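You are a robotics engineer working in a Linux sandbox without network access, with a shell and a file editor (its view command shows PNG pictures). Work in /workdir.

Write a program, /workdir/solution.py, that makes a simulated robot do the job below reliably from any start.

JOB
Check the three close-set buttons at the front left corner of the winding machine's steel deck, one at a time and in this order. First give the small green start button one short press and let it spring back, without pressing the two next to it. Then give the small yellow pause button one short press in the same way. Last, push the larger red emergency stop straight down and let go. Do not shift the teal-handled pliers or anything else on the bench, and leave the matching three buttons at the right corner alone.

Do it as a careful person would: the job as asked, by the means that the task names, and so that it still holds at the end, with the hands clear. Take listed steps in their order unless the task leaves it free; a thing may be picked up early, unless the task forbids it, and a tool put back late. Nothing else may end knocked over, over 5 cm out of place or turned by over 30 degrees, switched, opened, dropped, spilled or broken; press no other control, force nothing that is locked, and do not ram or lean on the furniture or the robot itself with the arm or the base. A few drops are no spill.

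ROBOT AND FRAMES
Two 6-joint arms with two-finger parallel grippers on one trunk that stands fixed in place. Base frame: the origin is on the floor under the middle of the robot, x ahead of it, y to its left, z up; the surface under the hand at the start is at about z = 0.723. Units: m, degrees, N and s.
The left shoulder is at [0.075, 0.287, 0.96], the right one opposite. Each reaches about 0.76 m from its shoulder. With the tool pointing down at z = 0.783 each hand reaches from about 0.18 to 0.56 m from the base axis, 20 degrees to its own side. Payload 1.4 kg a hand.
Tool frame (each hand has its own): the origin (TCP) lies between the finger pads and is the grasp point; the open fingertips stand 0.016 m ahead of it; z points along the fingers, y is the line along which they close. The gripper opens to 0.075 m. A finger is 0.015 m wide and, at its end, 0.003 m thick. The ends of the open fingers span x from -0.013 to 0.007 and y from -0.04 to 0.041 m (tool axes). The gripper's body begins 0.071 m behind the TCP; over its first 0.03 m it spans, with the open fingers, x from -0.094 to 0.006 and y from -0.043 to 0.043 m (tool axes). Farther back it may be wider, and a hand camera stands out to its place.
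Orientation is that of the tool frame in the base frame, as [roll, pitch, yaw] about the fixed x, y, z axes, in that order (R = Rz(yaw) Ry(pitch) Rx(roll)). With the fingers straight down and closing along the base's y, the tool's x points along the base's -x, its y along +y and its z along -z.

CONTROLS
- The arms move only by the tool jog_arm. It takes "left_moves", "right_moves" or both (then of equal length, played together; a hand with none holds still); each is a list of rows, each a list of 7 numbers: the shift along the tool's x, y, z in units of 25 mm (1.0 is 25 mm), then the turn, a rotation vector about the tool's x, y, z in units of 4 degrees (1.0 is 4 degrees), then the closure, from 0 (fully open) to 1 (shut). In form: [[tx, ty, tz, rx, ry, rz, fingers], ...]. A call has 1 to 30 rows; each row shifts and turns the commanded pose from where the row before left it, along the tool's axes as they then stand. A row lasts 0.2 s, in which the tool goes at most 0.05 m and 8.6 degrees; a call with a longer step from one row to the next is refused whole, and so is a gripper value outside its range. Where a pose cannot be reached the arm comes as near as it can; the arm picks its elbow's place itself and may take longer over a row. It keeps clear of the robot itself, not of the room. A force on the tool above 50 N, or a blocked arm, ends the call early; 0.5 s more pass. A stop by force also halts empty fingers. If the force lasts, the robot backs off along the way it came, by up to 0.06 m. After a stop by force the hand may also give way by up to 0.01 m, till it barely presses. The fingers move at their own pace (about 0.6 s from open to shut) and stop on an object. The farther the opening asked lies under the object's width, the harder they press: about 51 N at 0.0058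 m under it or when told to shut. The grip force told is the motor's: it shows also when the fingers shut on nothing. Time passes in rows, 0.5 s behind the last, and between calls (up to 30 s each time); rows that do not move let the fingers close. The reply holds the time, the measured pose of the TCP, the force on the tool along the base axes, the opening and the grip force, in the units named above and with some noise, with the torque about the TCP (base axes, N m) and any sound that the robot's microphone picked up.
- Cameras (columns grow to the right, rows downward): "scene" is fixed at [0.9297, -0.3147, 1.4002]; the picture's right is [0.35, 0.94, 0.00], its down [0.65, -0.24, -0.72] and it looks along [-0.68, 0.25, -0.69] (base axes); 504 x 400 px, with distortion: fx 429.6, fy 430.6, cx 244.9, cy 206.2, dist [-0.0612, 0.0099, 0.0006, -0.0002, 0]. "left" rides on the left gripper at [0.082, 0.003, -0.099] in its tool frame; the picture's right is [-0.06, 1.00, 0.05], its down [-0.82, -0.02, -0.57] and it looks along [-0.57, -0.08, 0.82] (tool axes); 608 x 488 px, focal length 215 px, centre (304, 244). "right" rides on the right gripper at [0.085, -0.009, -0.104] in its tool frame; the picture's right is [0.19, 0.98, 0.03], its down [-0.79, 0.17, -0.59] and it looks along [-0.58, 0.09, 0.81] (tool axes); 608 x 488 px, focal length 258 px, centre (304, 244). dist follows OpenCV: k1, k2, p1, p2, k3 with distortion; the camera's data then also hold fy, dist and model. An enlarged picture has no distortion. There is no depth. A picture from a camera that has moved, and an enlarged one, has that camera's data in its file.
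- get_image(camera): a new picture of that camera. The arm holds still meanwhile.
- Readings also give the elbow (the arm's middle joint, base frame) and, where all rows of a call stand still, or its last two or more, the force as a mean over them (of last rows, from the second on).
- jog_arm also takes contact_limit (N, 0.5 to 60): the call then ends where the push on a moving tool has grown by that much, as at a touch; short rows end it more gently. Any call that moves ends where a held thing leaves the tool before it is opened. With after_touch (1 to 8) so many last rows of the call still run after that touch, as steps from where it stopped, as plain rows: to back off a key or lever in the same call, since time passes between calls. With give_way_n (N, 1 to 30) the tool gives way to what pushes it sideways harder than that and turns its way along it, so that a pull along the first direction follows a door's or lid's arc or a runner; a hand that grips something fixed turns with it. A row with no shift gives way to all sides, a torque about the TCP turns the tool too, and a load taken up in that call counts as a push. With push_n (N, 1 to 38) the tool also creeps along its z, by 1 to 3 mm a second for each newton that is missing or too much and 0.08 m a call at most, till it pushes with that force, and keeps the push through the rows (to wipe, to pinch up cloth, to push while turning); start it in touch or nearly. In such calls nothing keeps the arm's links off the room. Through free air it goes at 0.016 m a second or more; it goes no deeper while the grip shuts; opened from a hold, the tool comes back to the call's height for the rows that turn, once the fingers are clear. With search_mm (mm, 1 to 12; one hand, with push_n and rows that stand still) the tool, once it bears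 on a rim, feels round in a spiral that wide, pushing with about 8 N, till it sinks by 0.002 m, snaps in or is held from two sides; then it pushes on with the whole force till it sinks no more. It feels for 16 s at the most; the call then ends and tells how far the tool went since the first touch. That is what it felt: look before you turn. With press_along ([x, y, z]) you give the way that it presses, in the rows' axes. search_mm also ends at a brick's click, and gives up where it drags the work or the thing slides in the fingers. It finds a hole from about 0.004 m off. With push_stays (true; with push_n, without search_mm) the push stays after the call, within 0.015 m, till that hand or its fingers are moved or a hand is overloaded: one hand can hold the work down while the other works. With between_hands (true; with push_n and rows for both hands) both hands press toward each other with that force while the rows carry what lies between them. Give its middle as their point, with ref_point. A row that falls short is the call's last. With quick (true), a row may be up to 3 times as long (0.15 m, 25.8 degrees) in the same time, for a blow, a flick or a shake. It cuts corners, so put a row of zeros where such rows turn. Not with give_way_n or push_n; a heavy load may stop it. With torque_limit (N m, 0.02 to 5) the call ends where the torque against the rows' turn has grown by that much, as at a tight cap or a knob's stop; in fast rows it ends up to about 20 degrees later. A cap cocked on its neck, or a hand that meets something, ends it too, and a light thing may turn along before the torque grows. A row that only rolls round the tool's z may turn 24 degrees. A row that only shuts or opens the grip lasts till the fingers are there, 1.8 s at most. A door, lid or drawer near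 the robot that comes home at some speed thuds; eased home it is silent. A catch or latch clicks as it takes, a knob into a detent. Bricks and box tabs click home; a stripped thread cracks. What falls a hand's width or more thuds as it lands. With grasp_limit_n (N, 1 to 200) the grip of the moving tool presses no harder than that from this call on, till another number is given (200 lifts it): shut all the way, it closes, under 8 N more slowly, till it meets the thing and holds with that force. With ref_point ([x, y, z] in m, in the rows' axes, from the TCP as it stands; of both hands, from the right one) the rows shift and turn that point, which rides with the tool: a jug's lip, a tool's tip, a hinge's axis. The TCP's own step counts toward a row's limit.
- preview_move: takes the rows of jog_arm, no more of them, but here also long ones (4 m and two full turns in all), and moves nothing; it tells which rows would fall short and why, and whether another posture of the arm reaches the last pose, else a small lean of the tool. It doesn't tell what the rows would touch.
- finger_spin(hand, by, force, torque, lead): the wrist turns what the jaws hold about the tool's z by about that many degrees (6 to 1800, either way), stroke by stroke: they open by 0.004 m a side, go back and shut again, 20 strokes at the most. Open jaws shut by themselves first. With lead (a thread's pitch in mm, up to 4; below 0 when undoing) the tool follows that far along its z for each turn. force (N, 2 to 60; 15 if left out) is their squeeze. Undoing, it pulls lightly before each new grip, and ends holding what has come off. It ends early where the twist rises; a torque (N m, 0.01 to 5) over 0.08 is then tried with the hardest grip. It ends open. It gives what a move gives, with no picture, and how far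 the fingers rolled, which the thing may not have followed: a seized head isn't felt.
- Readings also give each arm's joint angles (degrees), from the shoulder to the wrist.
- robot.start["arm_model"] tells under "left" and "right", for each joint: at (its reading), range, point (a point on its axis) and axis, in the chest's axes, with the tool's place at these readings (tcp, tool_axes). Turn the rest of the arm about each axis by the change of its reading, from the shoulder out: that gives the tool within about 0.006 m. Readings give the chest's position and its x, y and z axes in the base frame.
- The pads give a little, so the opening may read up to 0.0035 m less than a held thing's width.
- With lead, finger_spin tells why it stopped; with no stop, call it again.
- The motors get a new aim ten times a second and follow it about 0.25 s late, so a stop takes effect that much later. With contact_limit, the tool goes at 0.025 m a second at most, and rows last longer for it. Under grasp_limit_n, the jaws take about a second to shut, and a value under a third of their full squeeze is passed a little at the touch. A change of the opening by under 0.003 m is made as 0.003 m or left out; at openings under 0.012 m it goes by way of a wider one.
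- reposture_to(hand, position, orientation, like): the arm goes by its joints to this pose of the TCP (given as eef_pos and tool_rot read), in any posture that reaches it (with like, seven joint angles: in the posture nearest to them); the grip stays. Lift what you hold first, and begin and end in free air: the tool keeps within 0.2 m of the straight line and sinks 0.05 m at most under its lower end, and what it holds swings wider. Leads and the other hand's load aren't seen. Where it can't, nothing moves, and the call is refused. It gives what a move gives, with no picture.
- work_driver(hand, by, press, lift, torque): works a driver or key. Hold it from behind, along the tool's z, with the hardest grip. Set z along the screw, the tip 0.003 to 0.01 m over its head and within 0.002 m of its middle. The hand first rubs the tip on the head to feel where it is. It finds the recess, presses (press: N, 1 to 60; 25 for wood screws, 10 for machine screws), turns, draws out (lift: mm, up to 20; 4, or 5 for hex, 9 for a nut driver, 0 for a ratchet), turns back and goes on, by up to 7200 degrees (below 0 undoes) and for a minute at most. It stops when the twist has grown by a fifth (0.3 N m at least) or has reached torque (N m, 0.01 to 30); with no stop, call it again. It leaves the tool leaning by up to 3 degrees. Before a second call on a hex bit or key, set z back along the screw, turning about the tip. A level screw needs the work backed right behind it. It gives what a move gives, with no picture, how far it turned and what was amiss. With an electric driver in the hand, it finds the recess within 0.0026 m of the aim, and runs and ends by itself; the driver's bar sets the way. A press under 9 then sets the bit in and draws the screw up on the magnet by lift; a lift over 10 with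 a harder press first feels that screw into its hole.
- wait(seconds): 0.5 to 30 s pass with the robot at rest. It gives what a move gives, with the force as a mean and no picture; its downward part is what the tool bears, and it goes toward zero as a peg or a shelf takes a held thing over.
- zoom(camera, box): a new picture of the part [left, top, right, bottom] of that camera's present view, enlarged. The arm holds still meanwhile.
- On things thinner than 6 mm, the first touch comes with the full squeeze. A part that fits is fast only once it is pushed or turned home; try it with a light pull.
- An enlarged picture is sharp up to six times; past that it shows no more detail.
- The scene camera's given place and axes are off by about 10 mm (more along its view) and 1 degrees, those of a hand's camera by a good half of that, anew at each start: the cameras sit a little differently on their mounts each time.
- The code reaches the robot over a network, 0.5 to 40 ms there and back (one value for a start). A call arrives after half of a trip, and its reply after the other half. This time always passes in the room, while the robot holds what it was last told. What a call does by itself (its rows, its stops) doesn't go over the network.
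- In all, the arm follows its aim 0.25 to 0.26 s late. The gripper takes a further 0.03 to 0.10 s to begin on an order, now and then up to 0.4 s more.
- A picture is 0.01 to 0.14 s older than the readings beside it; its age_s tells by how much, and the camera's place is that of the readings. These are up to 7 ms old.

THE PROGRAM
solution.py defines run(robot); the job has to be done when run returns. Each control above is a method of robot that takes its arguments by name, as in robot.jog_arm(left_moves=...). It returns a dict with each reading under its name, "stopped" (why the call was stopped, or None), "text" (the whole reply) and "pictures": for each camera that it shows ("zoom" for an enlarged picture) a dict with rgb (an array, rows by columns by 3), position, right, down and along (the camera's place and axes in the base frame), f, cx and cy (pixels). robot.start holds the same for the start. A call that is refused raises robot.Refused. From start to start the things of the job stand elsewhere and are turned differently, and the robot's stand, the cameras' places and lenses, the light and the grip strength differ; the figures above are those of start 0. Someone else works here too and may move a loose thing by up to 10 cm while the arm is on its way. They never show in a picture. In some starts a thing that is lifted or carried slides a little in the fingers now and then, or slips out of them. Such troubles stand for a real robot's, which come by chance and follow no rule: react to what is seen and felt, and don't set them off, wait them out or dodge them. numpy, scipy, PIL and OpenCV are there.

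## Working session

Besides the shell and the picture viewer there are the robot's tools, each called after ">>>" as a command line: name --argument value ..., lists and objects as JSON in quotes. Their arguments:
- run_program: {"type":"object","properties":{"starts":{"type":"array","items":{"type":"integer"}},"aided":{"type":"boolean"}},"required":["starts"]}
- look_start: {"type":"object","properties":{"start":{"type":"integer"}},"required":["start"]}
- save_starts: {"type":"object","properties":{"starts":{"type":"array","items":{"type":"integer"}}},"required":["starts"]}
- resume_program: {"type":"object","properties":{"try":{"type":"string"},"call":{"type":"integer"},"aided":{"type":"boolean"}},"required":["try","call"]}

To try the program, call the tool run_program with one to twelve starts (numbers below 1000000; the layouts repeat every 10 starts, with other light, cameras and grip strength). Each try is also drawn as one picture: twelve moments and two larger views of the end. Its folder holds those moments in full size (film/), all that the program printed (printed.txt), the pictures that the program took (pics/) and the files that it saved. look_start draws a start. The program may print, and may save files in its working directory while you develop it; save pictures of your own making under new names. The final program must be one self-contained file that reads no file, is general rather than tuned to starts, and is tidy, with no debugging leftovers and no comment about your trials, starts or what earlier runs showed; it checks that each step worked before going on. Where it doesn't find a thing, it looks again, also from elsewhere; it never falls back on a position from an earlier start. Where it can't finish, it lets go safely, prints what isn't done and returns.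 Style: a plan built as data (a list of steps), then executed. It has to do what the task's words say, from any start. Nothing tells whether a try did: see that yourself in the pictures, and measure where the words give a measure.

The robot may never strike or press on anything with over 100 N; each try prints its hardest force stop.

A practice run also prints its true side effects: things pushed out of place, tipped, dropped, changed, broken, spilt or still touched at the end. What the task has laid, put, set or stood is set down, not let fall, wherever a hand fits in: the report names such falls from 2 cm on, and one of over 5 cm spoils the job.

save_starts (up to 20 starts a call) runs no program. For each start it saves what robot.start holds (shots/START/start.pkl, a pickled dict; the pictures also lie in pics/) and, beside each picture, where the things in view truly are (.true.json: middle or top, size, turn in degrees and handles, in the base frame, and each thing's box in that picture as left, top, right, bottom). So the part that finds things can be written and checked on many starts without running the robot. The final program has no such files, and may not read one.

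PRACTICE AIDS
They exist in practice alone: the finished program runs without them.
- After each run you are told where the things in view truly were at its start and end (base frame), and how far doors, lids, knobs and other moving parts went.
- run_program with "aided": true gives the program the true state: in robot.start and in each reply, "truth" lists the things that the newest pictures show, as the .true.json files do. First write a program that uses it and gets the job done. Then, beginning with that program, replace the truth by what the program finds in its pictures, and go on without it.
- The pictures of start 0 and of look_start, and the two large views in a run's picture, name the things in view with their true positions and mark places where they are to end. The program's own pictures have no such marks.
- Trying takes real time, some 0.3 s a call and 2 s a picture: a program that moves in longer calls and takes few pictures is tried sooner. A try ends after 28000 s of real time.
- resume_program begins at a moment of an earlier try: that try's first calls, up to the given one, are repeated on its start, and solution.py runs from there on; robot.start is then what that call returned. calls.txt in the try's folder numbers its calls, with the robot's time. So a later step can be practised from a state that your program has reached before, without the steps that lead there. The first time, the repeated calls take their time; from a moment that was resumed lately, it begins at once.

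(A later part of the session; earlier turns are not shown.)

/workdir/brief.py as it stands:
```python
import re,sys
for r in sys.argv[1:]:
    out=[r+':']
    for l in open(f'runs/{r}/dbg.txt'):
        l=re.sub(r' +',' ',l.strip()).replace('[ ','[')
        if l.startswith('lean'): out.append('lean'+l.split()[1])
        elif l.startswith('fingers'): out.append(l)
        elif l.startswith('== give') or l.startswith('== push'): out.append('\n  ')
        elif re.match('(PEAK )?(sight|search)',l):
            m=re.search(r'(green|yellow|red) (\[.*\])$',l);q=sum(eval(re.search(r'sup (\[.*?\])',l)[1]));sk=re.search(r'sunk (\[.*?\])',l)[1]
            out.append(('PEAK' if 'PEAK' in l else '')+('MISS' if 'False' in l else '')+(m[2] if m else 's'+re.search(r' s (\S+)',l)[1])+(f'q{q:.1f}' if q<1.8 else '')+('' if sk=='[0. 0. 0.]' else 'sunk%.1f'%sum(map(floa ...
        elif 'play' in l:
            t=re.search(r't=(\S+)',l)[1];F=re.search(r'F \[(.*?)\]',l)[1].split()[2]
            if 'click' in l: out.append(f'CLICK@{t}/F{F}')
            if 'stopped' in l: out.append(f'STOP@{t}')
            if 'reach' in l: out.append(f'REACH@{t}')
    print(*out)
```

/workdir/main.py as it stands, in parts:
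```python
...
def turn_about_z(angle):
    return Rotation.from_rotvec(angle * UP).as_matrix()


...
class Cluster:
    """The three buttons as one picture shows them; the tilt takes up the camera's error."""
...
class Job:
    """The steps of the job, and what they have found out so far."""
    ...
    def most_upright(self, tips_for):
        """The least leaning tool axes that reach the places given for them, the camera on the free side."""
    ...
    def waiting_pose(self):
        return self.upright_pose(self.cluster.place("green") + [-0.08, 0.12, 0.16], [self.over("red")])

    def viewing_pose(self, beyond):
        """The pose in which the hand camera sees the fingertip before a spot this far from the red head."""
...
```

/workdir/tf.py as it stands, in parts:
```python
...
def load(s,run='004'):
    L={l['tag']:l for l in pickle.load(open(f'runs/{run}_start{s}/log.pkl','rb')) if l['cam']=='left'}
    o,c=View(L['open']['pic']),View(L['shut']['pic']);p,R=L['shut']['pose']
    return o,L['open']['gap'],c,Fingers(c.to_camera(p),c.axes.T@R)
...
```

>>> run_program --starts '[100,101,102,103,104,105,106,107,108,109]'

```text
start 100: the program ran to its end; ended at 47 s after 47 calls; force stops 0; side effects: none; picture: runs/011_start100/film.png
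truly, at the start (base frame, m): left start button middle [0.463, -0.099, 0.732], slid to -0.0 (shut 0.0, open 0.004); left pause button middle [0.467, -0.044, 0.732], slid to -0.0 (shut 0.0, open 0.004); left emergency stop middle [0.49, -0.073, 0.741], slid to -0.0 (shut 0.0, open 0.005); cutting pliers middle [0.556, -0.1, 0.728], turned -130.0 degrees; wound stator middle [0.523, -0.261, 0.858], turned 127.0 degrees; left emergency stop head middle [0.49, -0.073, 0.746], turned to -0.0 degrees (shut 0.0, open 45.0); grey spool stand middle [0.523, -0.287, 0.77], turned -95.0 degrees; copper wire reel middle [0.308, -0.464, 0.776], turned 123.0 degrees; small green screwdriver middle [0.419, -0.43, 0.782], turned -14.0 degrees; cutting pliers handle middle [0.572, -0.114, 0.728], turned to -0.0 degrees (shut 0.0, open -28.0); orange wedge dish middle [0.51, -0.438, 0.728], turned -95.0 degrees
truly, at the end (base frame, m): left start button middle [0.463, -0.099, 0.732], slid to -0.0 (shut 0.0, open 0.004); left pause button middle [0.467, -0.044, 0.732], slid to -0.0 (shut 0.0, open 0.004); left emergency stop middle [0.49, -0.073, 0.737], slid to 0.0046 (shut 0.0, open 0.005); cutting pliers middle [0.556, -0.1, 0.728], turned -130.0 degrees; left emergency stop head middle [0.49, -0.073, 0.741], turned to -0.0 degrees (shut 0.0, open 45.0); wound stator middle [0.523, -0.261, 0.858], turned 127.0 degrees; cutting pliers handle middle [0.572, -0.114, 0.728], turned to -0.0 degrees (shut 0.0, open -28.0); copper wire reel middle [0.308, -0.464, 0.776], turned 123.0 degrees; small green screwdriver middle [0.419, -0.43, 0.782], turned -14.0 degrees; grey spool stand middle [0.523, -0.287, 0.77], turned -95.0 degrees; orange wedge dish middle [0.51, -0.438, 0.728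], turned -95.0 degrees; long hex key middle [0.414, -0.528, 0.725], turned -152.0 degrees; left wire guide carriage middle [0.701, -0.224, 0.78], slid to 0.0 (shut 0.0, open 0.029); right start button middle [0.421, -0.553, 0.732], slid to -0.0 (shut 0.0, open 0.004); shiny stator middle [0.736, -0.227, 0.829], turned -83.0 degrees; short hex key middle [0.502, -0.504, 0.724], turned 169.0 degrees
truly, parts that move: left start button slides from 0 (shut) to 4 (open) mm: -0 at the start, -0 to -0 on the way, -0 at the end; left pause button slides from 0 (shut) to 4 (open) mm: -0 at the start, -0 to -0 on the way, -0 at the end; left emergency stop slides from 0 (shut) to 5 (open) mm: -0 at the start, -0 to 4.6 on the way, 4.6 at the end; left emergency stop head turns from 0 (shut) to 45 (open) degrees: -0 at the start, -0 to -0 on the way, -0 at the end; cutting pliers handle turns from 0 (shut) to -28 (open) degrees: -0 at the start, -0 to -0 on the way, -0 at the end; right start button slides from 0 (shut) to 4 (open) mm: -0 at the start, -0 to -0 on the way, -0 at the end; left wire guide carriage slides from 0 (shut) to 29 (open) mm: 0 at the start, 0 to 0 on the way, 0 at the end; left chuck turns from 0 (shut) to 360 (open) degrees: 0 at the start, 0 to 0 on the way, 0 at the end
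Done.

start 101: the program ran to its end; ended at 44 s after 39 calls; force stops 1, the hardest at 50 N; side effects: none; picture: runs/011_start101/film.png
truly, at the start (base frame, m): left start button middle [0.649, -0.039, 0.83], slid to -0.0 (shut 0.0, open 0.004); left pause button middle [0.641, 0.023, 0.83], slid to -0.0 (shut 0.0, open 0.004); left emergency stop middle [0.673, -0.003, 0.84], slid to -0.0 (shut 0.0, open 0.005); cutting pliers middle [0.717, 0.0, 0.825], turned -86.0 degrees; dark paint tin middle [0.577, -0.251, 0.926], turned -97.0 degrees; insulation sheet middle [0.565, -0.26, 1.037], its own corners [[0.483, -0.211, 1.034], [0.537, -0.351, 1.034], [0.647, -0.309, 1.034], [0.593, -0.169, 1.036]], 100% lying open; paint tin lid middle [0.577, -0.251, 1.035], turned -97.0 degrees; small green screwdriver middle [0.647, -0.408, 0.828], turned 119.0 degrees; left emergency stop head middle [0.673, -0.003, 0.845], turned to -0.0 degrees (shut 0.0, open 45.0)
truly, at the end (base frame, m): left start button middle [0.649, -0.039, 0.83], slid to -0.0 (shut 0.0, open 0.004); left pause button middle [0.641, 0.023, 0.83], slid to -0.0 (shut 0.0, open 0.004); left emergency stop middle [0.673, -0.003, 0.835], slid to 0.0052 (shut 0.0, open 0.005); cutting pliers middle [0.717, 0.0, 0.825], turned -86.0 degrees; left emergency stop head middle [0.673, -0.003, 0.84], turned to -0.0 degrees (shut 0.0, open 45.0); cutting pliers handle middle [0.74, 0.001, 0.825], turned to -0.0 degrees (shut 0.0, open -28.0); dark paint tin middle [0.577, -0.251, 0.926], turned -97.0 degrees; insulation sheet middle [0.565, -0.26, 1.037], its own corners [[0.483, -0.211, 1.034], [0.537, -0.351, 1.034], [0.647, -0.309, 1.034], [0.593, -0.169, 1.036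]], 100% lying open; paint tin lid middle [0.577, -0.251, 1.035], turned -97.0 degrees; wound stator middle [0.751, -0.203, 0.971], turned 137.0 degrees; small green screwdriver middle [0.647, -0.408, 0.828], turned 119.0 degrees; grey spool stand middle [0.756, -0.232, 0.873], turned -84.0 degrees; left wire guide carriage middle [0.938, -0.124, 0.884], slid to 0.0 (shut 0.0, open 0.032)
truly, parts that move: left start button slides from 0 (shut) to 4 (open) mm: -0 at the start, -0 to -0 on the way, -0 at the end; left pause button slides from 0 (shut) to 4 (open) mm: -0 at the start, -0 to -0 on the way, -0 at the end; left emergency stop slides from 0 (shut) to 5 (open) mm: -0 at the start, -0 to 5.2 on the way, 5.2 at the end; left emergency stop head turns from 0 (shut) to 45 (open) degrees: -0 at the start, -0 to -0 on the way, -0 at the end; cutting pliers handle turns from 0 (shut) to -28 (open) degrees: -0 at the start, -0 to -0 on the way, -0 at the end; left wire guide carriage slides from 0 (shut) to 32 (open) mm: 0 at the start, 0 to 0 on the way, 0 at the end; left chuck turns from 0 (shut) to 360 (open) degrees: -0 at the start, -0 to -0 on the way, -0 at the end; left chuck screw turns from 0 (shut) to 360 (open) degrees: 0 at the start, 0 to 0 on the way, 0 at the end
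Done.

start 102: the program ran to its end; ended at 40 s after 39 calls; force stops 0; side effects: none; picture: runs/011_start102/film.png
truly, at the start (base frame, m): left start button middle [0.433, -0.038, 0.713], slid to -0.0 (shut 0.0, open 0.004); left pause button middle [0.439, 0.017, 0.713], slid to -0.0 (shut 0.0, open 0.004); left emergency stop middle [0.461, -0.012, 0.722], slid to -0.0 (shut 0.0, open 0.005); cutting pliers middle [0.53, -0.04, 0.709], turned 77.0 degrees; wound stator middle [0.488, -0.197, 0.835], turned 125.0 degrees; left emergency stop head middle [0.461, -0.012, 0.726], turned to -0.0 degrees (shut 0.0, open 45.0); cutting pliers handle middle [0.51, -0.035, 0.708], turned to -0.0 degrees (shut 0.0, open -28.0); grey spool stand middle [0.487, -0.222, 0.75], turned -96.0 degrees; small green screwdriver middle [0.369, -0.373, 0.711], turned 46.0 degrees; orange wedge dish middle [0.47, -0.37, 0.709], turned -96.0 degrees; slot liner clump middle [0.655, -0.372, 0.875], turned -93.0 degrees
truly, at the end (base frame, m): left start button middle [0.433, -0.038, 0.713], slid to -0.0 (shut 0.0, open 0.004); left pause button middle [0.439, 0.017, 0.713], slid to -0.0 (shut 0.0, open 0.004); left emergency stop middle [0.461, -0.012, 0.717], slid to 0.0045 (shut 0.0, open 0.005); cutting pliers middle [0.53, -0.04, 0.709], turned 77.0 degrees; left emergency stop head middle [0.461, -0.012, 0.721], turned to -0.0 degrees (shut 0.0, open 45.0); cutting pliers handle middle [0.51, -0.035, 0.708], turned to -0.0 degrees (shut 0.0, open -28.0); wound stator middle [0.488, -0.197, 0.835], turned 125.0 degrees; grey spool stand middle [0.487, -0.222, 0.75], turned -96.0 degrees; small green screwdriver middle [0.369, -0.373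, 0.711], turned 46.0 degrees; orange wedge dish middle [0.47, -0.37, 0.709], turned -96.0 degrees; long hex key middle [0.412, -0.452, 0.706], turned 165.0 degrees; slot liner middle [0.656, -0.342, 0.893], turned -76.0 degrees; right start button middle [0.38, -0.48, 0.713], slid to -0.0 (shut 0.0, open 0.004); short hex key middle [0.461, -0.434, 0.705], turned 168.0 degrees; slot liner middle [0.653, -0.39, 0.893], turned -102.0 degrees; rusty wound stator middle [0.462, -0.481, 0.76], turned -165.0 degrees
truly, parts that move: left start button slides from 0 (shut) to 4 (open) mm: -0 at the start, -0 to -0 on the way, -0 at the end; left pause button slides from 0 (shut) to 4 (open) mm: -0 at the start, -0 to -0 on the way, -0 at the end; left emergency stop slides from 0 (shut) to 5 (open) mm: -0 at the start, -0 to 4.7 on the way, 4.5 at the end; left emergency stop head turns from 0 (shut) to 45 (open) degrees: -0 at the start, -0 to -0 on the way, -0 at the end; cutting pliers handle turns from 0 (shut) to -28 (open) degrees: -0 at the start, -0 to -0 on the way, -0 at the end; right start button slides from 0 (shut) to 4 (open) mm: -0 at the start, -0 to -0 on the way, -0 at the end; right emergency stop head turns from 0 (shut) to 45 (open) degrees: -0 at the start, -0 to -0 on the way, -0 at the end; left wire guide carriage slides from 0 (shut) to 28 (open) mm: 0 at the start, 0 to 0 on the way, 0 at the end
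Done.

start 103: the program ran to its end; ended at 43 s after 41 calls; force stops 0; side effects: none; picture: runs/011_start103/film.png
truly, at the start (base frame, m): left start button middle [0.514, 0.001, 0.721], slid to -0.0 (shut 0.0, open 0.004); left pause button middle [0.511, 0.056, 0.721], slid to -0.0 (shut 0.0, open 0.004); left emergency stop middle [0.538, 0.03, 0.73], slid to -0.0 (shut 0.0, open 0.005); cutting pliers middle [0.578, 0.013, 0.717], turned -103.0 degrees; wound stator middle [0.594, -0.15, 0.845], turned 134.0 degrees; left emergency stop head middle [0.538, 0.03, 0.734], turned to -0.0 degrees (shut 0.0, open 45.0); grey spool stand middle [0.597, -0.175, 0.759], turned -87.0 degrees; cutting pliers handle middle [0.598, 0.008, 0.717], turned to -0.0 degrees (shut 0.0, open -28.0); small green screwdriver middle [0.492, -0.315, 0.719], turned 88.0 degrees
truly, at the end (base frame, m): left start button middle [0.514, 0.001, 0.721], slid to -0.0 (shut 0.0, open 0.004); left pause button middle [0.511, 0.056, 0.721], slid to -0.0 (shut 0.0, open 0.004); left emergency stop middle [0.538, 0.03, 0.726], slid to 0.0045 (shut 0.0, open 0.005); cutting pliers middle [0.578, 0.013, 0.717], turned -103.0 degrees; left emergency stop head middle [0.538, 0.03, 0.73], turned to -0.0 degrees (shut 0.0, open 45.0); cutting pliers handle middle [0.598, 0.008, 0.717], turned to -0.0 degrees (shut 0.0, open -28.0); wound stator middle [0.594, -0.15, 0.845], turned 134.0 degrees; grey spool stand middle [0.597, -0.175, 0.759], turned -87.0 degrees; small green screwdriver middle [0.492, -0.315, 0.719], turned 88.0 degrees; left wire guide carriage middle [0.763, -0.091, 0.769], slid to 0.0 (shut 0.0, open 0.028); shiny stator middle [0.798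, -0.089, 0.817], turned -76.0 degrees; left chuck middle [0.798, -0.089, 0.76], turned to -0.0 degrees (shut 0.0, open 360.0); orange wedge dish middle [0.604, -0.326, 0.717], turned -87.0 degrees
truly, parts that move: left start button slides from 0 (shut) to 4 (open) mm: -0 at the start, -0 to -0 on the way, -0 at the end; left pause button slides from 0 (shut) to 4 (open) mm: -0 at the start, -0 to -0 on the way, -0 at the end; left emergency stop slides from 0 (shut) to 5 (open) mm: -0 at the start, -0 to 4.5 on the way, 4.5 at the end; left emergency stop head turns from 0 (shut) to 45 (open) degrees: -0 at the start, -0 to -0 on the way, -0 at the end; cutting pliers handle turns from 0 (shut) to -28 (open) degrees: -0 at the start, -0 to -0 on the way, -0 at the end; left wire guide carriage slides from 0 (shut) to 28 (open) mm: 0 at the start, 0 to 0 on the way, 0 at the end; left chuck turns from 0 (shut) to 360 (open) degrees: 0 at the start, 0 to 0 on the way, -0 at the end; left winding flyer turns from 0 (shut) to 360 (open) degrees: -0 at the start, -0 to -0 on the way, -0 at the end
Done.

start 104: the program ran to its end; ended at 44 s after 42 calls; force stops 0; side effects: none; picture: runs/011_start104/film.png
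truly, at the start (base frame, m): left start button middle [0.448, -0.103, 0.755], slid to -0.0 (shut 0.0, open 0.004); left pause button middle [0.453, -0.046, 0.755], slid to -0.0 (shut 0.0, open 0.004); left emergency stop middle [0.476, -0.075, 0.764], slid to -0.0 (shut 0.0, open 0.005); cutting pliers middle [0.588, -0.101, 0.75], turned 44.0 degrees; wound stator middle [0.509, -0.266, 0.882], turned 126.0 degrees; grey spool stand middle [0.508, -0.293, 0.793], turned -95.0 degrees; left emergency stop head middle [0.476, -0.075, 0.768], turned to -0.0 degrees (shut 0.0, open 45.0); small green screwdriver middle [0.388, -0.442, 0.752], turned 50.0 degrees; orange wedge dish middle [0.495, -0.447, 0.751], turned -95.0 degrees; cutting pliers handle middle [0.573, -0.086, 0.75], turned to -0.0 degrees (shut 0.0, open -28.0); slot liner middle [0.664, -0.417, 0.94], turned -81.0 degrees; long hex key middle [0.421, -0.539, 0.747], turned -148.0 degrees; slot liner middle [0.688, -0.414, 0.94], turned -75.0 degrees; left wire guide carriage middle [0.689, -0.23, 0.804], slid to 0.0 (shut 0.0, open 0.029); slot liner middle [0.662, -0.462, 0.94], turned -99.0 degrees; right start button middle [0.405, -0.563, 0.755], slid to -0.0 (shut 0.0, open 0.004)
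truly, at the end (base frame, m): left start button middle [0.448, -0.103, 0.755], slid to -0.0 (shut 0.0, open 0.004); left pause button middle [0.453, -0.046, 0.755], slid to -0.0 (shut 0.0, open 0.004); left emergency stop middle [0.476, -0.075, 0.759], slid to 0.0047 (shut 0.0, open 0.005); cutting pliers middle [0.588, -0.101, 0.75], turned 44.0 degrees; wound stator middle [0.509, -0.266, 0.882], turned 126.0 degrees; left emergency stop head middle [0.476, -0.075, 0.763], turned to -0.0 degrees (shut 0.0, open 45.0); grey spool stand middle [0.508, -0.293, 0.793], turned -95.0 degrees; small green screwdriver middle [0.388, -0.442, 0.752], turned 50.0 degrees; cutting pliers handle middle [0.573, -0.086, 0.75], turned to -0.0 degrees (shut 0.0, open -28.0); orange wedge dish middle [0.495, -0.447, 0.751], turned -95.0 degrees; long hex key middle [0.421, -0.539, 0.747], turned -148.0 degrees; right start button middle [0.405, -0.563, 0.755], slid to -0.0 (shut 0.0, open 0.004); slot liner middle [0.664, -0.417, 0.94], turned -81.0 degrees; slot liner middle [0.662, -0.462, 0.94], turned -99.0 degrees; rusty wound stator middle [0.49, -0.562, 0.804], turned -164.0 degrees; right emergency stop head middle [0.427, -0.593, 0.768], turned to -0.0 degrees (shut 0.0, open 45.0)
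truly, parts that move: left start button slides from 0 (shut) to 4 (open) mm: -0 at the start, -0 to -0 on the way, -0 at the end; left pause button slides from 0 (shut) to 4 (open) mm: -0 at the start, -0 to -0 on the way, -0 at the end; left emergency stop slides from 0 (shut) to 5 (open) mm: -0 at the start, -0 to 4.7 on the way, 4.7 at the end; left emergency stop head turns from 0 (shut) to 45 (open) degrees: -0 at the start, -0 to -0 on the way, -0 at the end; cutting pliers handle turns from 0 (shut) to -28 (open) degrees: -0 at the start, -0 to -0 on the way, -0 at the end; left wire guide carriage slides from 0 (shut) to 29 (open) mm: 0 at the start, 0 to 0 on the way, 0 at the end; right start button slides from 0 (shut) to 4 (open) mm: -0 at the start, -0 to -0 on the way, -0 at the end; right emergency stop head turns from 0 (shut) to 45 (open) degrees: -0 at the start, -0 to -0 on the way, -0 at the end
Done.

start 105: the program ran to its end; ended at 43 s after 44 calls; force stops 0; side effects: none; picture: runs/011_start105/film.png
truly, at the start (base frame, m): left start button middle [0.441, -0.002, 0.719], slid to -0.0 (shut 0.0, open 0.004); left pause button middle [0.442, 0.053, 0.719], slid to -0.0 (shut 0.0, open 0.004); left emergency stop middle [0.467, 0.026, 0.728], slid to -0.0 (shut 0.0, open 0.005); cutting pliers middle [0.536, 0.012, 0.715], turned -78.0 degrees; left emergency stop head middle [0.467, 0.026, 0.732], turned to -0.0 degrees (shut 0.0, open 45.0); wound stator middle [0.51, -0.156, 0.842], turned 130.0 degrees; grey spool stand middle [0.511, -0.182, 0.756], turned -91.0 degrees; cutting pliers handle middle [0.556, 0.016, 0.714], turned to -0.0 degrees (shut 0.0, open -28.0); small green screwdriver middle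 [0.393, -0.312, 0.717], turned 82.0 degrees
truly, at the end (base frame, m): left start button middle [0.441, -0.002, 0.719], slid to -0.0 (shut 0.0, open 0.004); left pause button middle [0.442, 0.053, 0.719], slid to -0.0 (shut 0.0, open 0.004); left emergency stop middle [0.467, 0.026, 0.723], slid to 0.0045 (shut 0.0, open 0.005); cutting pliers middle [0.536, 0.012, 0.715], turned -78.0 degrees; left emergency stop head middle [0.467, 0.026, 0.727], turned to -0.0 degrees (shut 0.0, open 45.0); cutting pliers handle middle [0.556, 0.016, 0.714], turned to -0.0 degrees (shut 0.0, open -28.0); wound stator middle [0.51, -0.156, 0.842], turned 130.0 degrees; small green screwdriver middle [0.393, -0.312, 0.717], turned 82.0 degrees; grey spool stand middle [0.511, -0.182, 0.756], turned -91.0 degrees; left wire guide carriage middle [0.682, -0.11, 0.766], slid to 0.0 (shut 0.0, open 0.028); orange wedge dish middle [0.507, -0.332, 0.715], turned -91.0 degrees; long hex key middle [0.45, -0.417, 0.712], turned -165.0 degrees; right start button middle [0.427, -0.449, 0.719], slid to -0.0 (shut 0.0, open 0.004); shiny stator middle [0.717, -0.11, 0.814], turned -80.0 degrees; slot liner middle [0.668, -0.292, 0.899], turned -78.0 degrees; left chuck middle [0.716, -0.11, 0.757], turned to -0.0 degrees (shut 0.0, open 360.0)
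truly, parts that move: left start button slides from 0 (shut) to 4 (open) mm: -0 at the start, -0 to -0 on the way, -0 at the end; left pause button slides from 0 (shut) to 4 (open) mm: -0 at the start, -0 to -0 on the way, -0 at the end; left emergency stop slides from 0 (shut) to 5 (open) mm: -0 at the start, -0 to 4.5 on the way, 4.5 at the end; left emergency stop head turns from 0 (shut) to 45 (open) degrees: -0 at the start, -0 to 0.1 on the way, -0 at the end; cutting pliers handle turns from 0 (shut) to -28 (open) degrees: -0 at the start, -0 to -0 on the way, -0 at the end; right start button slides from 0 (shut) to 4 (open) mm: -0 at the start, -0 to -0 on the way, -0 at the end; right emergency stop head turns from 0 (shut) to 45 (open) degrees: -0 at the start, -0 to -0 on the way, -0 at the end; right emergency stop slides from 0 (shut) to 5 (open) mm: -0 at the start, -0 to -0 on the way, -0 at the end
Done.

start 106: the program ran to its end; ended at 42 s after 39 calls; force stops 0; side effects: none; picture: runs/011_start106/film.png
truly, at the start (base frame, m): left start button middle [0.557, -0.036, 0.824], slid to -0.0 (shut 0.0, open 0.004); left pause button middle [0.558, 0.027, 0.824], slid to -0.0 (shut 0.0, open 0.004); left emergency stop middle [0.586, -0.004, 0.834], slid to -0.0 (shut 0.0, open 0.005); cutting pliers middle [0.656, -0.013, 0.819], turned -51.0 degrees; small green screwdriver middle [0.542, -0.399, 0.822], turned 102.0 degrees; grey spool stand middle [0.637, -0.243, 0.866], turned -91.0 degrees; wound stator middle [0.636, -0.213, 0.965], turned 130.0 degrees; orange wedge dish middle [0.632, -0.414, 0.819], turned -91.0 degrees; long hex key middle [0.594, -0.507, 0.815], turned -175.0 degrees; right start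 button middle [0.54, -0.549, 0.824], slid to -0.0 (shut 0.0, open 0.004); right emergency stop head middle [0.567, -0.58, 0.838], turned to -0.0 degrees (shut 0.0, open 45.0); rusty wound stator middle [0.634, -0.542, 0.878], turned -160.0 degrees; left emergency stop head middle [0.586, -0.004, 0.838], turned to -0.0 degrees (shut 0.0, open 45.0); cutting pliers handle middle [0.674, 0.001, 0.818], turned to -0.0 degrees (shut 0.0, open -28.0); right wire guide carriage middle [0.815, -0.437, 0.878], slid to 0.0 (shut 0.0, open 0.032)
truly, at the end (base frame, m): left start button middle [0.557, -0.036, 0.824], slid to -0.0 (shut 0.0, open 0.004); left pause button middle [0.558, 0.027, 0.824], slid to -0.0 (shut 0.0, open 0.004); left emergency stop middle [0.586, -0.004, 0.829], slid to 0.0052 (shut 0.0, open 0.005); cutting pliers middle [0.656, -0.013, 0.819], turned -51.0 degrees; small green screwdriver middle [0.542, -0.399, 0.822], turned 102.0 degrees; left emergency stop head middle [0.586, -0.004, 0.833], turned to -0.0 degrees (shut 0.0, open 45.0); grey spool stand middle [0.637, -0.243, 0.866], turned -91.0 degrees; wound stator middle [0.636, -0.213, 0.965], turned 130.0 degrees; orange wedge dish middle [0.632, -0.414, 0.819], turned -91.0 degrees; cutting pliers handle middle [0.674, 0.001, 0.818], turned to -0.0 degrees (shut 0.0, open -28.0); long hex key middle [0.594, -0.507, 0.815], turned -175.0 degrees; right start button middle [0.54, -0.549, 0.824], slid to -0.0 (shut 0.0, open 0.004); right emergency stop head middle [0.567, -0.58, 0.838], turned to -0.0 degrees (shut 0.0, open 45.0); rusty wound stator middle [0.634, -0.542, 0.878], turned -160.0 degrees; right wire guide carriage middle [0.815, -0.437, 0.878], slid to 0.0 (shut 0.0, open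 0.032)
truly, parts that move: left start button slides from 0 (shut) to 4 (open) mm: -0 at the start, -0 to -0 on the way, -0 at the end; left pause button slides from 0 (shut) to 4 (open) mm: -0 at the start, -0 to -0 on the way, -0 at the end; left emergency stop slides from 0 (shut) to 5 (open) mm: -0 at the start, -0 to 5.2 on the way, 5.2 at the end; right start button slides from 0 (shut) to 4 (open) mm: -0 at the start, -0 to -0 on the way, -0 at the end; right emergency stop head turns from 0 (shut) to 45 (open) degrees: -0 at the start, -0 to -0 on the way, -0 at the end; left emergency stop head turns from 0 (shut) to 45 (open) degrees: -0 at the start, -0 to -0 on the way, -0 at the end; cutting pliers handle turns from 0 (shut) to -28 (open) degrees: -0 at the start, -0 to -0 on the way, -0 at the end; right wire guide carriage slides from 0 (shut) to 32 (open) mm: 0 at the start, 0 to 0 on the way, 0 at the end
Done.

start 107: the program ran to its end; ended at 44 s after 40 calls; force stops 0; side effects: none; picture: runs/011_start107/film.png
truly, at the start (base frame, m): left start button middle [0.6, -0.043, 0.835], slid to -0.0 (shut 0.0, open 0.004); left pause button middle [0.605, 0.019, 0.835], slid to -0.0 (shut 0.0, open 0.004); left emergency stop middle [0.631, -0.014, 0.845], slid to -0.0 (shut 0.0, open 0.005); cutting pliers middle [0.678, -0.053, 0.83], turned 44.0 degrees; funnel middle [0.432, -0.416, 0.891], turned 62.0 degrees; small green screwdriver middle [0.547, -0.404, 0.899], turned -16.0 degrees; grey spool stand middle [0.665, -0.254, 0.877], turned -95.0 degrees; wound stator middle [0.666, -0.224, 0.975], turned 126.0 degrees; long hex key middle [0.609, -0.524, 0.827], turned 157.0 degrees; right emergency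 stop head middle [0.574, -0.584, 0.85], turned to -0.0 degrees (shut 0.0, open 45.0); right pause button middle [0.539, -0.613, 0.835], slid to -0.0 (shut 0.0, open 0.004); rusty wound stator middle [0.643, -0.55, 0.889], turned -164.0 degrees; left emergency stop head middle [0.631, -0.014, 0.85], turned to -0.0 degrees (shut 0.0, open 45.0); cutting pliers handle middle [0.662, -0.035, 0.83], turned to -0.0 degrees (shut 0.0, open -28.0)
truly, at the end (base frame, m): left start button middle [0.6, -0.043, 0.835], slid to -0.0 (shut 0.0, open 0.004); left pause button middle [0.605, 0.019, 0.835], slid to -0.0 (shut 0.0, open 0.004); left emergency stop middle [0.631, -0.014, 0.84], slid to 0.0051 (shut 0.0, open 0.005); cutting pliers middle [0.678, -0.053, 0.83], turned 44.0 degrees; funnel middle [0.432, -0.416, 0.891], turned 62.0 degrees; small green screwdriver middle [0.547, -0.404, 0.899], turned -16.0 degrees; left emergency stop head middle [0.631, -0.014, 0.845], turned to -0.0 degrees (shut 0.0, open 45.0); cutting pliers handle middle [0.662, -0.035, 0.83], turned to -0.0 degrees (shut 0.0, open -28.0); grey spool stand middle [0.665, -0.254, 0.877], turned -95.0 degrees; wound stator middle [0.666, -0.224, 0.975], turned 126.0 degrees; right start button middle [0.55, -0.551, 0.835], slid to -0.0 (shut 0.0, open 0.004); long hex key middle [0.609, -0.524, 0.827], turned 157.0 degrees; right emergency stop head middle [0.574, -0.584, 0.85], turned to -0.0 degrees (shut 0.0, open 45.0); right pause button middle [0.539, -0.613, 0.835], slid to -0.0 (shut 0.0, open 0.004); rusty wound stator middle [0.643, -0.55, 0.889], turned -164.0 degrees
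truly, parts that move: left start button slides from 0 (shut) to 4 (open) mm: -0 at the start, -0 to -0 on the way, -0 at the end; left pause button slides from 0 (shut) to 4 (open) mm: -0 at the start, -0 to -0 on the way, -0 at the end; left emergency stop slides from 0 (shut) to 5 (open) mm: -0 at the start, -0 to 5.1 on the way, 5.1 at the end; right emergency stop head turns from 0 (shut) to 45 (open) degrees: -0 at the start, -0 to -0 on the way, -0 at the end; right pause button slides from 0 (shut) to 4 (open) mm: -0 at the start, -0 to -0 on the way, -0 at the end; left emergency stop head turns from 0 (shut) to 45 (open) degrees: -0 at the start, -0 to -0 on the way, -0 at the end; cutting pliers handle turns from 0 (shut) to -28 (open) degrees: -0 at the start, -0 to -0 on the way, -0 at the end; left wire guide carriage slides from 0 (shut) to 32 (open) mm: 0 at the start, 0 to 0 on the way, 0 at the end
Done.

start 108: the program ran to its end; ended at 41 s after 39 calls; force stops 0; side effects: none; picture: runs/011_start108/film.png
truly, at the start (base frame, m): left start button middle [0.469, -0.064, 0.722], slid to -0.0 (shut 0.0, open 0.004); left pause button middle [0.47, -0.009, 0.722], slid to -0.0 (shut 0.0, open 0.004); cutting pliers middle [0.606, -0.054, 0.718], turned 90.0 degrees; wound stator middle [0.538, -0.22, 0.846], turned 130.0 degrees; left emergency stop head middle [0.494, -0.036, 0.735], turned to -0.0 degrees (shut 0.0, open 45.0); grey spool stand middle [0.539, -0.245, 0.76], turned -91.0 degrees; cutting pliers handle middle [0.585, -0.053, 0.718], turned to -0.0 degrees (shut 0.0, open -28.0); small green screwdriver middle [0.426, -0.435, 0.721], turned 72.0 degrees; orange wedge dish middle [0.535, -0.396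, 0.718], turned -91.0 degrees
truly, at the end (base frame, m): left start button middle [0.469, -0.064, 0.722], slid to -0.0 (shut 0.0, open 0.004); left pause button middle [0.47, -0.009, 0.722], slid to -0.0 (shut 0.0, open 0.004); left emergency stop middle [0.494, -0.036, 0.727], slid to 0.0045 (shut 0.0, open 0.005); cutting pliers middle [0.606, -0.054, 0.718], turned 90.0 degrees; left emergency stop head middle [0.494, -0.036, 0.731], turned to -0.0 degrees (shut 0.0, open 45.0); wound stator middle [0.538, -0.22, 0.846], turned 130.0 degrees; cutting pliers handle middle [0.585, -0.053, 0.718], turned to -0.0 degrees (shut 0.0, open -28.0); grey spool stand middle [0.539, -0.245, 0.76], turned -91.0 degrees; small green screwdriver middle [0.426, -0.435, 0.721], turned 72.0 degrees; orange wedge dish middle [0.535, -0.396, 0.718], turned -91.0 degrees; long hex key middle [0.501, -0.477, 0.715], turned -175.0 degrees; right start button middle [0.454, -0.514, 0.722], slid to -0.0 (shut 0.0, open 0.004); short hex key middle [0.531, -0.461, 0.714], turned 173.0 degrees; slot liner middle [0.696, -0.356, 0.904], turned -78.0 degrees; left wire guide carriage middle [0.71, -0.173, 0.77], slid to 0.0 (shut 0.0, open 0.028); right emergency stop head middle [0.478, -0.541, 0.735], turned to -0.0 degrees (shut 0.0, open 45.0)
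truly, parts that move: left start button slides from 0 (shut) to 4 (open) mm: -0 at the start, -0 to -0 on the way, -0 at the end; left pause button slides from 0 (shut) to 4 (open) mm: -0 at the start, -0 to -0 on the way, -0 at the end; left emergency stop head turns from 0 (shut) to 45 (open) degrees: -0 at the start, -0 to -0 on the way, -0 at the end; cutting pliers handle turns from 0 (shut) to -28 (open) degrees: -0 at the start, -0 to -0 on the way, -0 at the end; left emergency stop slides from 0 (shut) to 5 (open) mm: -0 at the start, -0 to 4.5 on the way, 4.5 at the end; right start button slides from 0 (shut) to 4 (open) mm: -0 at the start, -0 to -0 on the way, -0 at the end; right emergency stop head turns from 0 (shut) to 45 (open) degrees: -0 at the start, -0 to -0 on the way, -0 at the end; right emergency stop slides from 0 (shut) to 5 (open) mm: -0 at the start, -0 to -0 on the way, -0 at the end
Done.

start 109: the program ran to its end; ended at 45 s after 43 calls; force stops 0; side effects: none; picture: runs/011_start109/film.png
truly, at the start (base frame, m): left start button middle [0.472, -0.074, 0.711], slid to -0.0 (shut 0.0, open 0.004); left pause button middle [0.473, -0.02, 0.711], slid to -0.0 (shut 0.0, open 0.004); left emergency stop middle [0.497, -0.047, 0.72], slid to -0.0 (shut 0.0, open 0.005); cutting pliers middle [0.595, -0.052, 0.707], turned -87.0 degrees; wound stator middle [0.539, -0.228, 0.833], turned 130.0 degrees; left emergency stop head middle [0.497, -0.047, 0.724], turned to -0.0 degrees (shut 0.0, open 45.0); grey spool stand middle [0.54, -0.253, 0.748], turned -92.0 degrees; small green screwdriver middle [0.436, -0.406, 0.71], turned 75.0 degrees; cutting pliers handle middle [0.615, -0.051, 0.707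], turned to -0.0 degrees (shut 0.0, open -28.0); orange wedge dish middle [0.552, -0.401, 0.707], turned -94.0 degrees
truly, at the end (base frame, m): left start button middle [0.472, -0.074, 0.711], slid to -0.0 (shut 0.0, open 0.004); left pause button middle [0.473, -0.02, 0.711], slid to -0.0 (shut 0.0, open 0.004); left emergency stop middle [0.497, -0.047, 0.716], slid to 0.0045 (shut 0.0, open 0.005); cutting pliers middle [0.595, -0.052, 0.707], turned -87.0 degrees; left emergency stop head middle [0.497, -0.047, 0.72], turned to -0.0 degrees (shut 0.0, open 45.0); wound stator middle [0.539, -0.228, 0.833], turned 130.0 degrees; cutting pliers handle middle [0.615, -0.051, 0.707], turned to -0.0 degrees (shut 0.0, open -28.0); grey spool stand middle [0.54, -0.253, 0.748], turned -92.0 degrees; small green screwdriver middle [0.436, -0.406, 0.71], turned 75.0 degrees; left wire guide carriage middle [0.709, -0.183, 0.758], slid to 0.0 (shut 0.0, open 0.028); orange wedge dish middle [0.552, -0.401, 0.707], turned -94.0 degrees; shiny stator middle [0.744, -0.184, 0.805], turned -59.0 degrees; long hex key middle [0.502, -0.481, 0.704], turned -175.0 degrees; slot liner middle [0.692, -0.36, 0.892], turned -78.0 degrees; right start button middle [0.455, -0.517, 0.711], slid to -0.0 (shut 0.0, open 0.004); left chuck middle [0.743, -0.184, 0.749], turned to 21.8 degrees (shut 0.0, open 360.0)
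truly, parts that move: left start button slides from 0 (shut) to 4 (open) mm: -0 at the start, -0 to -0 on the way, -0 at the end; left pause button slides from 0 (shut) to 4 (open) mm: -0 at the start, -0 to -0 on the way, -0 at the end; left emergency stop slides from 0 (shut) to 5 (open) mm: -0 at the start, -0 to 4.5 on the way, 4.5 at the end; left emergency stop head turns from 0 (shut) to 45 (open) degrees: -0 at the start, -0 to -0 on the way, -0 at the end; cutting pliers handle turns from 0 (shut) to -28 (open) degrees: -0 at the start, -0 to -0 on the way, -0 at the end; right start button slides from 0 (shut) to 4 (open) mm: -0 at the start, -0 to -0 on the way, -0 at the end; left wire guide carriage slides from 0 (shut) to 28 (open) mm: 0 at the start, 0 to 0 on the way, 0 at the end; left chuck turns from 0 (shut) to 360 (open) degrees: 0 at the start, 0 to 21.8 on the way, 21.8 at the end
Done.
```

```bash
cd /workdir && python3 brief.py $(ls runs | grep '_start10[0-9]$') | sed 's/lean[0-9]* //g'
```

```text
011_start100: s0.970 s0.963 fingers [-0.6 6.1 1.7] 0.86 [6.5 -2.8 64.8] 
   [1.5 -3.3 24.6] [1.3 -2.6 11.9] [-0.7 0.9 8.5] CLICK@23.1/F-1.9 [-8.5 -0.5 54. ]sunk0.4 
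   [-0.8 -4.2 28.3] [0.4 -2.6 11.1] [-0.5 0.9 9.3] CLICK@30.6/F-0.6 [-6.9 -4.5 53.9]sunk0.2 
   [2.4 7.1 26.7] [2. 1.1 13.9] [-0.7 -1.1 5.8] CLICK@41.8/F16.1 [-4.2 -4. 40.2]sunk4.2 lean14
011_start101: s1.072 s1.078 fingers [-1.1 4.1 -2.4] 0.85 [-2. 3.3 74.3] 
   [3.3 0.9 29. ] [1.5 0.4 9.2] CLICK@22.2/F-2.8 [-9.9 1. 49.3]sunk0.3 
   [2.7 -4.6 28.8] [-0.4 -2.2 9.5] CLICK@29.0/F-2.5 [-12.4 -0.3 52.2]sunk-0.1 
   [1.5 4.7 27.9] [0.6 -1. 11. ] CLICK@40.4/F0.4 STOP@40.4 [-10.1 -4. 24.3]sunk4.8 lean48
011_start102: s0.927 s0.928 fingers [2.4 -1. -14.6] 0.76 [-4.4 8.9 72.9] 
   [2.4 0.3 25. ] [1.2 0.3 10.3] CLICK@21.8/F-0.9 [-1.6 4.8 60.1]sunk0.1 
   [4. -0.2 25.8] [1.7 -0.3 10.5] CLICK@27.9/F-1.4 [-1.1 11.9 59.9]sunk0.8 
   [2.9 2. 27. ] [-1.1 0.8 7.3] CLICK@34.9/F11.6 [-3.4 7.1 41.5]sunk4.6 lean4
011_start103: s0.936 s0.936 fingers [-1.4 -1.3 -2.3] 0.84 [2. 2.8 67.4] 
   [3.2 1.6 25.8] [0.5 0.2 9.8] CLICK@21.3/F-0.1 [-3.5 0.2 51.1]sunk0.6 
   [5. 1.6 27. ] [0.8 1.3 11.6] CLICK@27.4/F-1.8 [-6.5 1.4 49.1]sunk0.6 
   [3.1 3.9 28.1] [-0.1 0.7 8.8] CLICK@37.4/F16.6 [-4.4 -2.1 36.6]sunk5.2 lean12
011_start104: s0.982 s0.980 fingers [-7.9 3.3 -1.3] 0.81 [-7. -2.8 65.9] 
   [3.2 -3.5 25.4] [0.6 -0.9 8.4] CLICK@21.9/F-1.2 [-17.2 -2.8 54.6]sunk1.0 
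   [4.4 0.2 29. ] [-0.3 -0.1 8.2] CLICK@28.1/F-2.3 [-18. -0.6 51.3]sunk0.3 
   [3.3 5.6 28.2] [-0.7 0.3 7.4] CLICK@38.8/F19.5 [-11.8 -1.5 39.4]sunk4.4 lean14
011_start105: s0.938 s0.939 fingers [0. 9.7 -3.4] 0.83 [-4.7 -3. 78. ] 
   [3.6 -3.6 24.9] [0. -1.3 9.1] CLICK@22.0/F-1.3 [-4.4 -1.4 57.9]sunk0.5 
   [4.8 -0.2 24.6] [2.3 -0.1 10.8] CLICK@28.2/F-1.4 [-7.9 -1.6 59.5]sunk0.3 
   [1.9 -2.9 25.4] [0.1 -2.7 9.5] [-0.1 -2.1 8.7] CLICK@37.7/F18. [-2.6 -2.3 47.3]sunk4.9 lean0
011_start106: s1.082 s1.085 fingers [0.8 6.1 -14.9] 0.79 [-1.7 14.3 81.2] 
   [2.5 0.7 27. ] [0.4 0.5 10.2] CLICK@21.3/F-0.9 [-5. 2.7 64.9]sunk0.2 
   [2.7 1. 27.7] [0.3 0.6 9.2] CLICK@27.6/F-0.4 [-9.6 6.3 73.6]sunk0.3 
   [2. 5.7 27.6] [0.9 1.1 9.7] CLICK@36.6/F12.7 [-6.4 4.3 52.2]sunk4.4 lean32
011_start107: s1.082 s1.083 fingers [-0.8 6.9 -2.4] 0.8 [-8.6 -0.9 71.2] 
   [2.5 -1.7 26.5] [0.5 -1.7 9. ] CLICK@22.2/F-2.5 [-9.8 0. 56. ]sunk-0.4 
   [2.7 0.2 26.6] [0.7 0. 8.8] CLICK@28.9/F-2.2 [-5.9 -0.4 59.4]sunk-0.2 
   [1.5 0.9 29.3] [-0.5 0.7 5.8] CLICK@38.9/F15.1 [-7.3 -1. 41.8]sunk4.9 lean42
011_start108: s0.931 s0.934 fingers [-6.1 9. -12.6] 0.69 [-10.6 6. 77.8] 
   [5.1 2.3 27.5] [0. 0.4 10.1] CLICK@21.7/F-1.6 [-16.4 1.3 62.3]sunk0.8 
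   [2.7 0.5 26.9] [-1. 0.2 9.7] CLICK@27.8/F-1.4 [-12.5 1.3 66. ]sunk0.3 
   [3.9 9.3 28.9] [0.6 -0.4 11.1] CLICK@36.2/F12.2 [-13.6 -0.9 51. ]sunk4.2 lean8
011_start109: s0.929 s0.927 fingers [2.1 0.4 -4.5] 0.84 [-4.9 1.9 69.6] 
   [2.5 0.3 24.1] [1.9 0. 10. ] CLICK@22.0/F-0.9 [-5.7 1.5 54.7]sunk0.4 
   [5.6 2.3 27.3] [-0.4 2.6 10.1] [-1.4 2.1 7.9] CLICK@29.4/F-1.6 [-7.2 2.1 52.9]sunk0.1 
   [2.9 0.2 28.3] [0.9 -0.2 8.8] CLICK@39.6/F16.4 [-3.4 -0.5 40.6]sunk4.5 lean14
```

```bash
cd /workdir && cp main.py solution.py && sed -n 1,50p main.py && sed -n '/^class Arm/,/def look_around/p' main.py | sed -n '1,12p;38,66p' && wc -l main.py
```

```text
"""Check the three buttons at the front left corner of the winding machine's deck.

The left hand gives the green and the yellow button one short press each with its shut fingers and
then pushes the red emergency stop down. It aims by its own camera, which sees the fingertip and
the buttons in the same picture.
"""
from contextlib import suppress
from dataclasses import dataclass, field, replace

import cv2
import numpy as np
from scipy.ndimage import gaussian_filter1d
from scipy.optimize import least_squares
from scipy.spatial.transform import Rotation

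UP = np.array([0.0, 0.0, 1.0])

# The three buttons at the machine's nominal size. Their frame: the origin lies midway between the
# tops of the small caps, y runs from green to yellow, x toward the red head, z up. The buttons at
# the right corner are the mirror image of these, so they do not fit this model.
BUTTON_TOPS = {
    "green": np.array([0.0, -0.02925, 0.0]),
    "yellow": np.array([0.0, 0.02925, 0.0]),
    "red": np.array([0.0263, 0.0009, 0.0167]),
}
SMALL_CAP = [(0.0098, 0.0), (0.0111, -0.0013), (0.0111, -0.0031)]  # rings: radius, height
RED_HEAD = [(0.0156, -0.0007), (0.0190, -0.0049), (0.0182, -0.0116), (0.0129, -0.0203)]
BUTTON_RINGS = {"green": SMALL_CAP, "yellow": SMALL_CAP, "red": RED_HEAD}
BUTTON_HUES = {"green": (143.0, 19.0), "yellow": (44.0, 17.0), "red": (354.0, 18.0)}  # middle, spread
BUTTONS_OVER_FLOOR = 0.777  # at the nominal size; it grows and shrinks with the buttons
SCALES = np.array([0.86, 1.14])  # the least and the most that is believable, against the nominal size

# One finger in the tool frame, as lines of (x, distance outward from the pad, z).
FINGER_END = [(0.006, 0.0002, 0.016), (0.006, 0.0011, 0.016)]
FINGER_FLANK = [(0.0060, 0.0019, 0.0145), (0.0063, 0.0063, -0.0108), (0.0066, 0.0183, -0.0400)]
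FINGER_BACK = [(-0.0138, 0.0, 0.0130), (-0.0283, 0.0, -0.0080), (-0.0419, 0.0, -0.0300)]
FINGERTIP = np.array([0.003, -0.003, 0.0195])  # the corner of the shut fingers that presses

# Where the fingertip lands on each button: outward along the arm and to its left. On the red head
# the finger's drag must not turn it clockwise, which would release it.
AIM = {"green": (0.0, 0.001), "yellow": (0.0, 0.001), "red": (0.001, -0.002)}
JOINT_STIFFNESS = np.array([80.0, 80.0, 80.0, 10.0, 10.0, 10.0])  # N m per radian
HOVER_HEIGHT = 0.008  # over a button, before it is pressed
TRAVEL_HEIGHT = 0.045  # over the red head, between buttons
SUNK = 0.002  # a button that stands lower than at rest by this much is down
ELBOW_ROOM = 0.27  # how far the idle right hand keeps from the buttons
FINGERS_DOWN = np.diag([-1.0, 1.0, -1.0])

# High places for the left and the right hand, from which to search when no camera shows the buttons.
LOOKOUTS = [[(0.40, 0.24, 1.02), (0.36, -0.30, 1.02)], [(0.44, 0.10, 1.04), (0.34, -0.22, 1.04)]]
class Arm:
    """One arm, with the pose that it was last told to take."""

    def __init__(self, robot, side):
        self.robot, self.side, self.reading = robot, side, robot.start
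        self.kinematics = Kinematics(robot.start, side)
        self.position, self.axes = self.measured_pose()
        self.closure = 0.0
        self.camera = View(robot.start["pictures"][side])
        self.told_fingers = Fingers(self.camera.to_camera(self.position), self.camera.axes.T @ self.axes)

    def read(self, name):
        angles = self.read("joint angles")[self.kinematics.turning]
        position, axes, joint_points, joint_axes = self.kinematics.forward(angles)
        push = force * (0.4 * axes[:, 2] * [1, 1, 0] - UP)  # a little along the fingers, to spare the wrist
        torques = np.cross(joint_axes, position + axes @ FINGERTIP - joint_points) @ push
        bent_position, bent_axes, _, _ = self.kinematics.forward(angles + np.degrees(torques / JOINT_STIFFNESS))
        return touch[0] + bent_position - position, bent_axes @ axes.T @ touch[1]

    def play(self, poses, step=0.048, rest=0, quick=False):
        """Go through the poses in one call, at most a step in a row; tell why it stopped, if it did."""
        rows, position, axes = [], self.position, self.axes
        for goal, goal_axes in poses:
            turn = Rotation.from_matrix(axes.T @ goal_axes).as_rotvec()
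            length = max(np.linalg.norm(goal - position) / step, np.degrees(np.linalg.norm(turn)) / 8.3)
            count = int(length / (3 if quick else 1)) + 1
            shift = (goal - position) / count
            for _ in range(count):
                rows.append(np.r_[axes.T @ shift / 0.025, np.degrees(turn / count) / 4, self.closure].tolist())
                position, axes = position + shift, axes @ Rotation.from_rotvec(turn / count).as_matrix()
        rows += [[0.0] * 6 + [self.closure]] * rest
        self.reading = self.robot.jog_arm(**{f"{self.side}_moves": rows}, quick=quick)
        fell_short = self.reading["stopped"] or "out of reach" in self.reading["text"]
        self.position, self.axes = self.measured_pose() if fell_short else (position, axes)
        return self.reading["stopped"]

    def move(self, *poses, step=0.03, rest=1):
        """A move through free air."""
        stopped = self.play(poses, step, rest)
        if stopped:
            raise Unfinished(f"the {self.side} arm met something: {stopped}")
786 main.py
```

View /workdir/runs/011_start101/film.png

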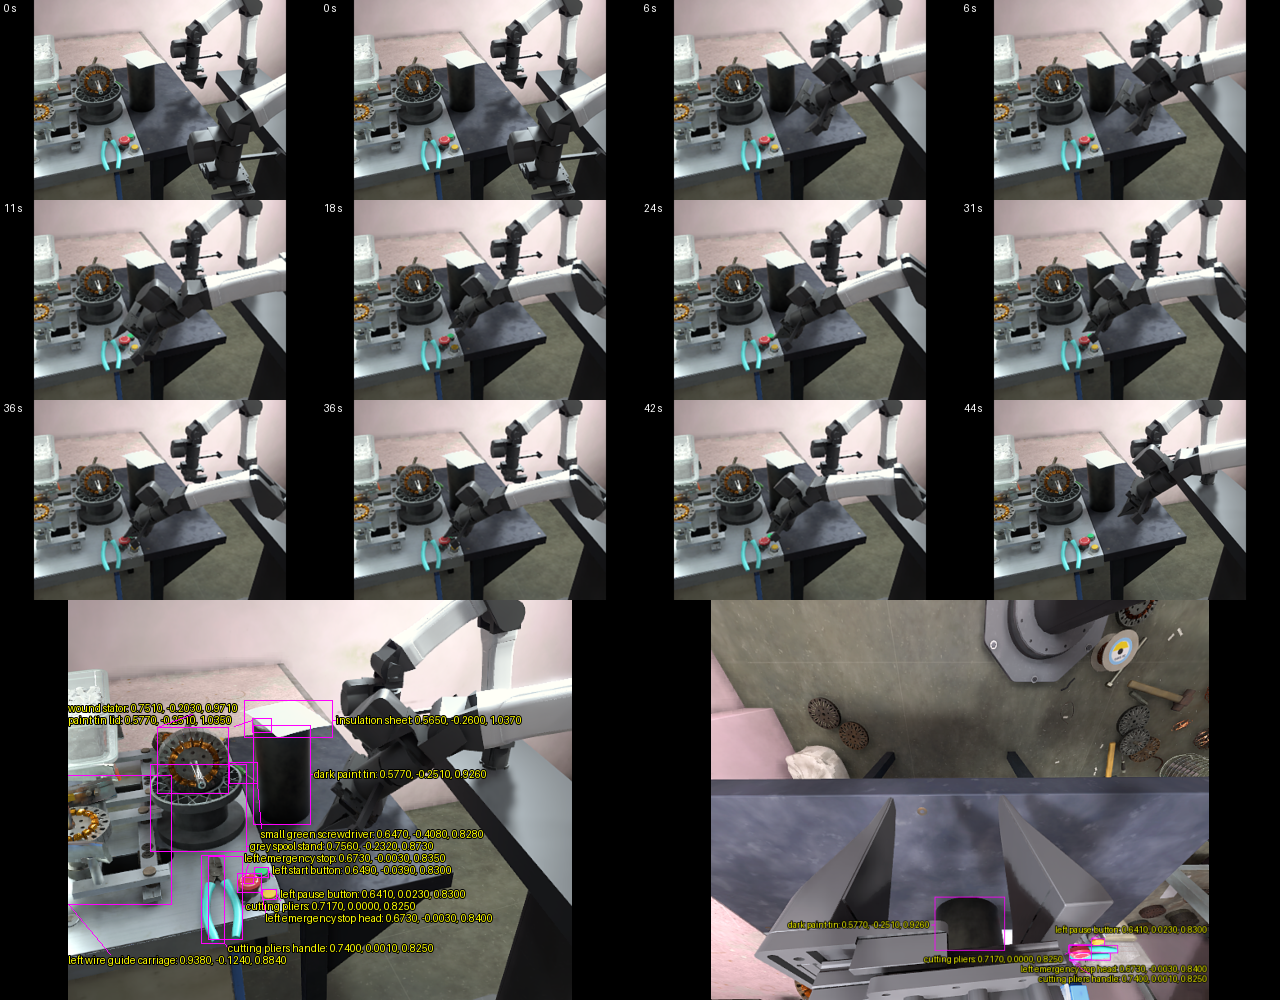

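```bash
cd /workdir && cat > tr.py <<'E'
import main as S, pickle, numpy as np
class R: pass
r=R();r.start=pickle.load(open('shots/1/start.pkl','rb'));j=S.Job(r)
def lean(f):
    try: a=f()
    except S.Unfinished: return 'X'
    z=j.heading.T@a[:,2];return round(np.degrees(np.arctan2(z[0],-z[2])))
for o in [(0.38,0,.71),(0.38,0.05,.84),(0.55,-.08,.71),(0.6,-.05,.72),(0.645,-.01,.84),(0.645,-.07,.84),(0.68,-.01,.84),(0.70,-.01,.84),(0.72,-.01,.84),(0.66,-.03,.78)]:
    j.cluster=S.Cluster(np.array(o),0,o[2]/.777)
    d=j.cluster.origin-j.left.kinematics.points[0];j.heading=S.turn_about_z(np.arctan2(d[1],d[0]))
    tips=[p(n) for p in (j.over,j.aim) for n in S.BUTTON_TOPS]
    print(o,'work',lean(lambda:j.most_upright(lambda a:tips)),'wait',lean(lambda:j.waiting_pose()[1]),'view',[lean(lambda:j.viewing_pose(b)[1]) for b in((0,0,0),(.03,-.01,0),(.05,.01,0))])
E
python3 tr.py
```

```text
(0.38, 0, 0.71) work 0 wait 0 view [0, 2, 4]
(0.38, 0.05, 0.84) work 0 wait 8 view [6, 8, 10]
(0.55, -0.08, 0.71) work 32 wait 32 view [32, 32, 34]
(0.6, -0.05, 0.72) work 38 wait 38 view [38, 38, 38]
(0.645, -0.01, 0.84) work 48 wait 48 view [48, 48, 48]
(0.645, -0.07, 0.84) work 56 wait 56 view [56, 56, 56]
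(0.68, -0.01, 0.84) work 56 wait 56 view [56, 56, 56]
(0.7, -0.01, 0.84) work 62 wait 62 view [62, 62, 62]
(0.72, -0.01, 0.84) work X wait X view ['X', 'X', 'X']
(0.66, -0.03, 0.78) work 50 wait 50 view [50, 50, 50]
```

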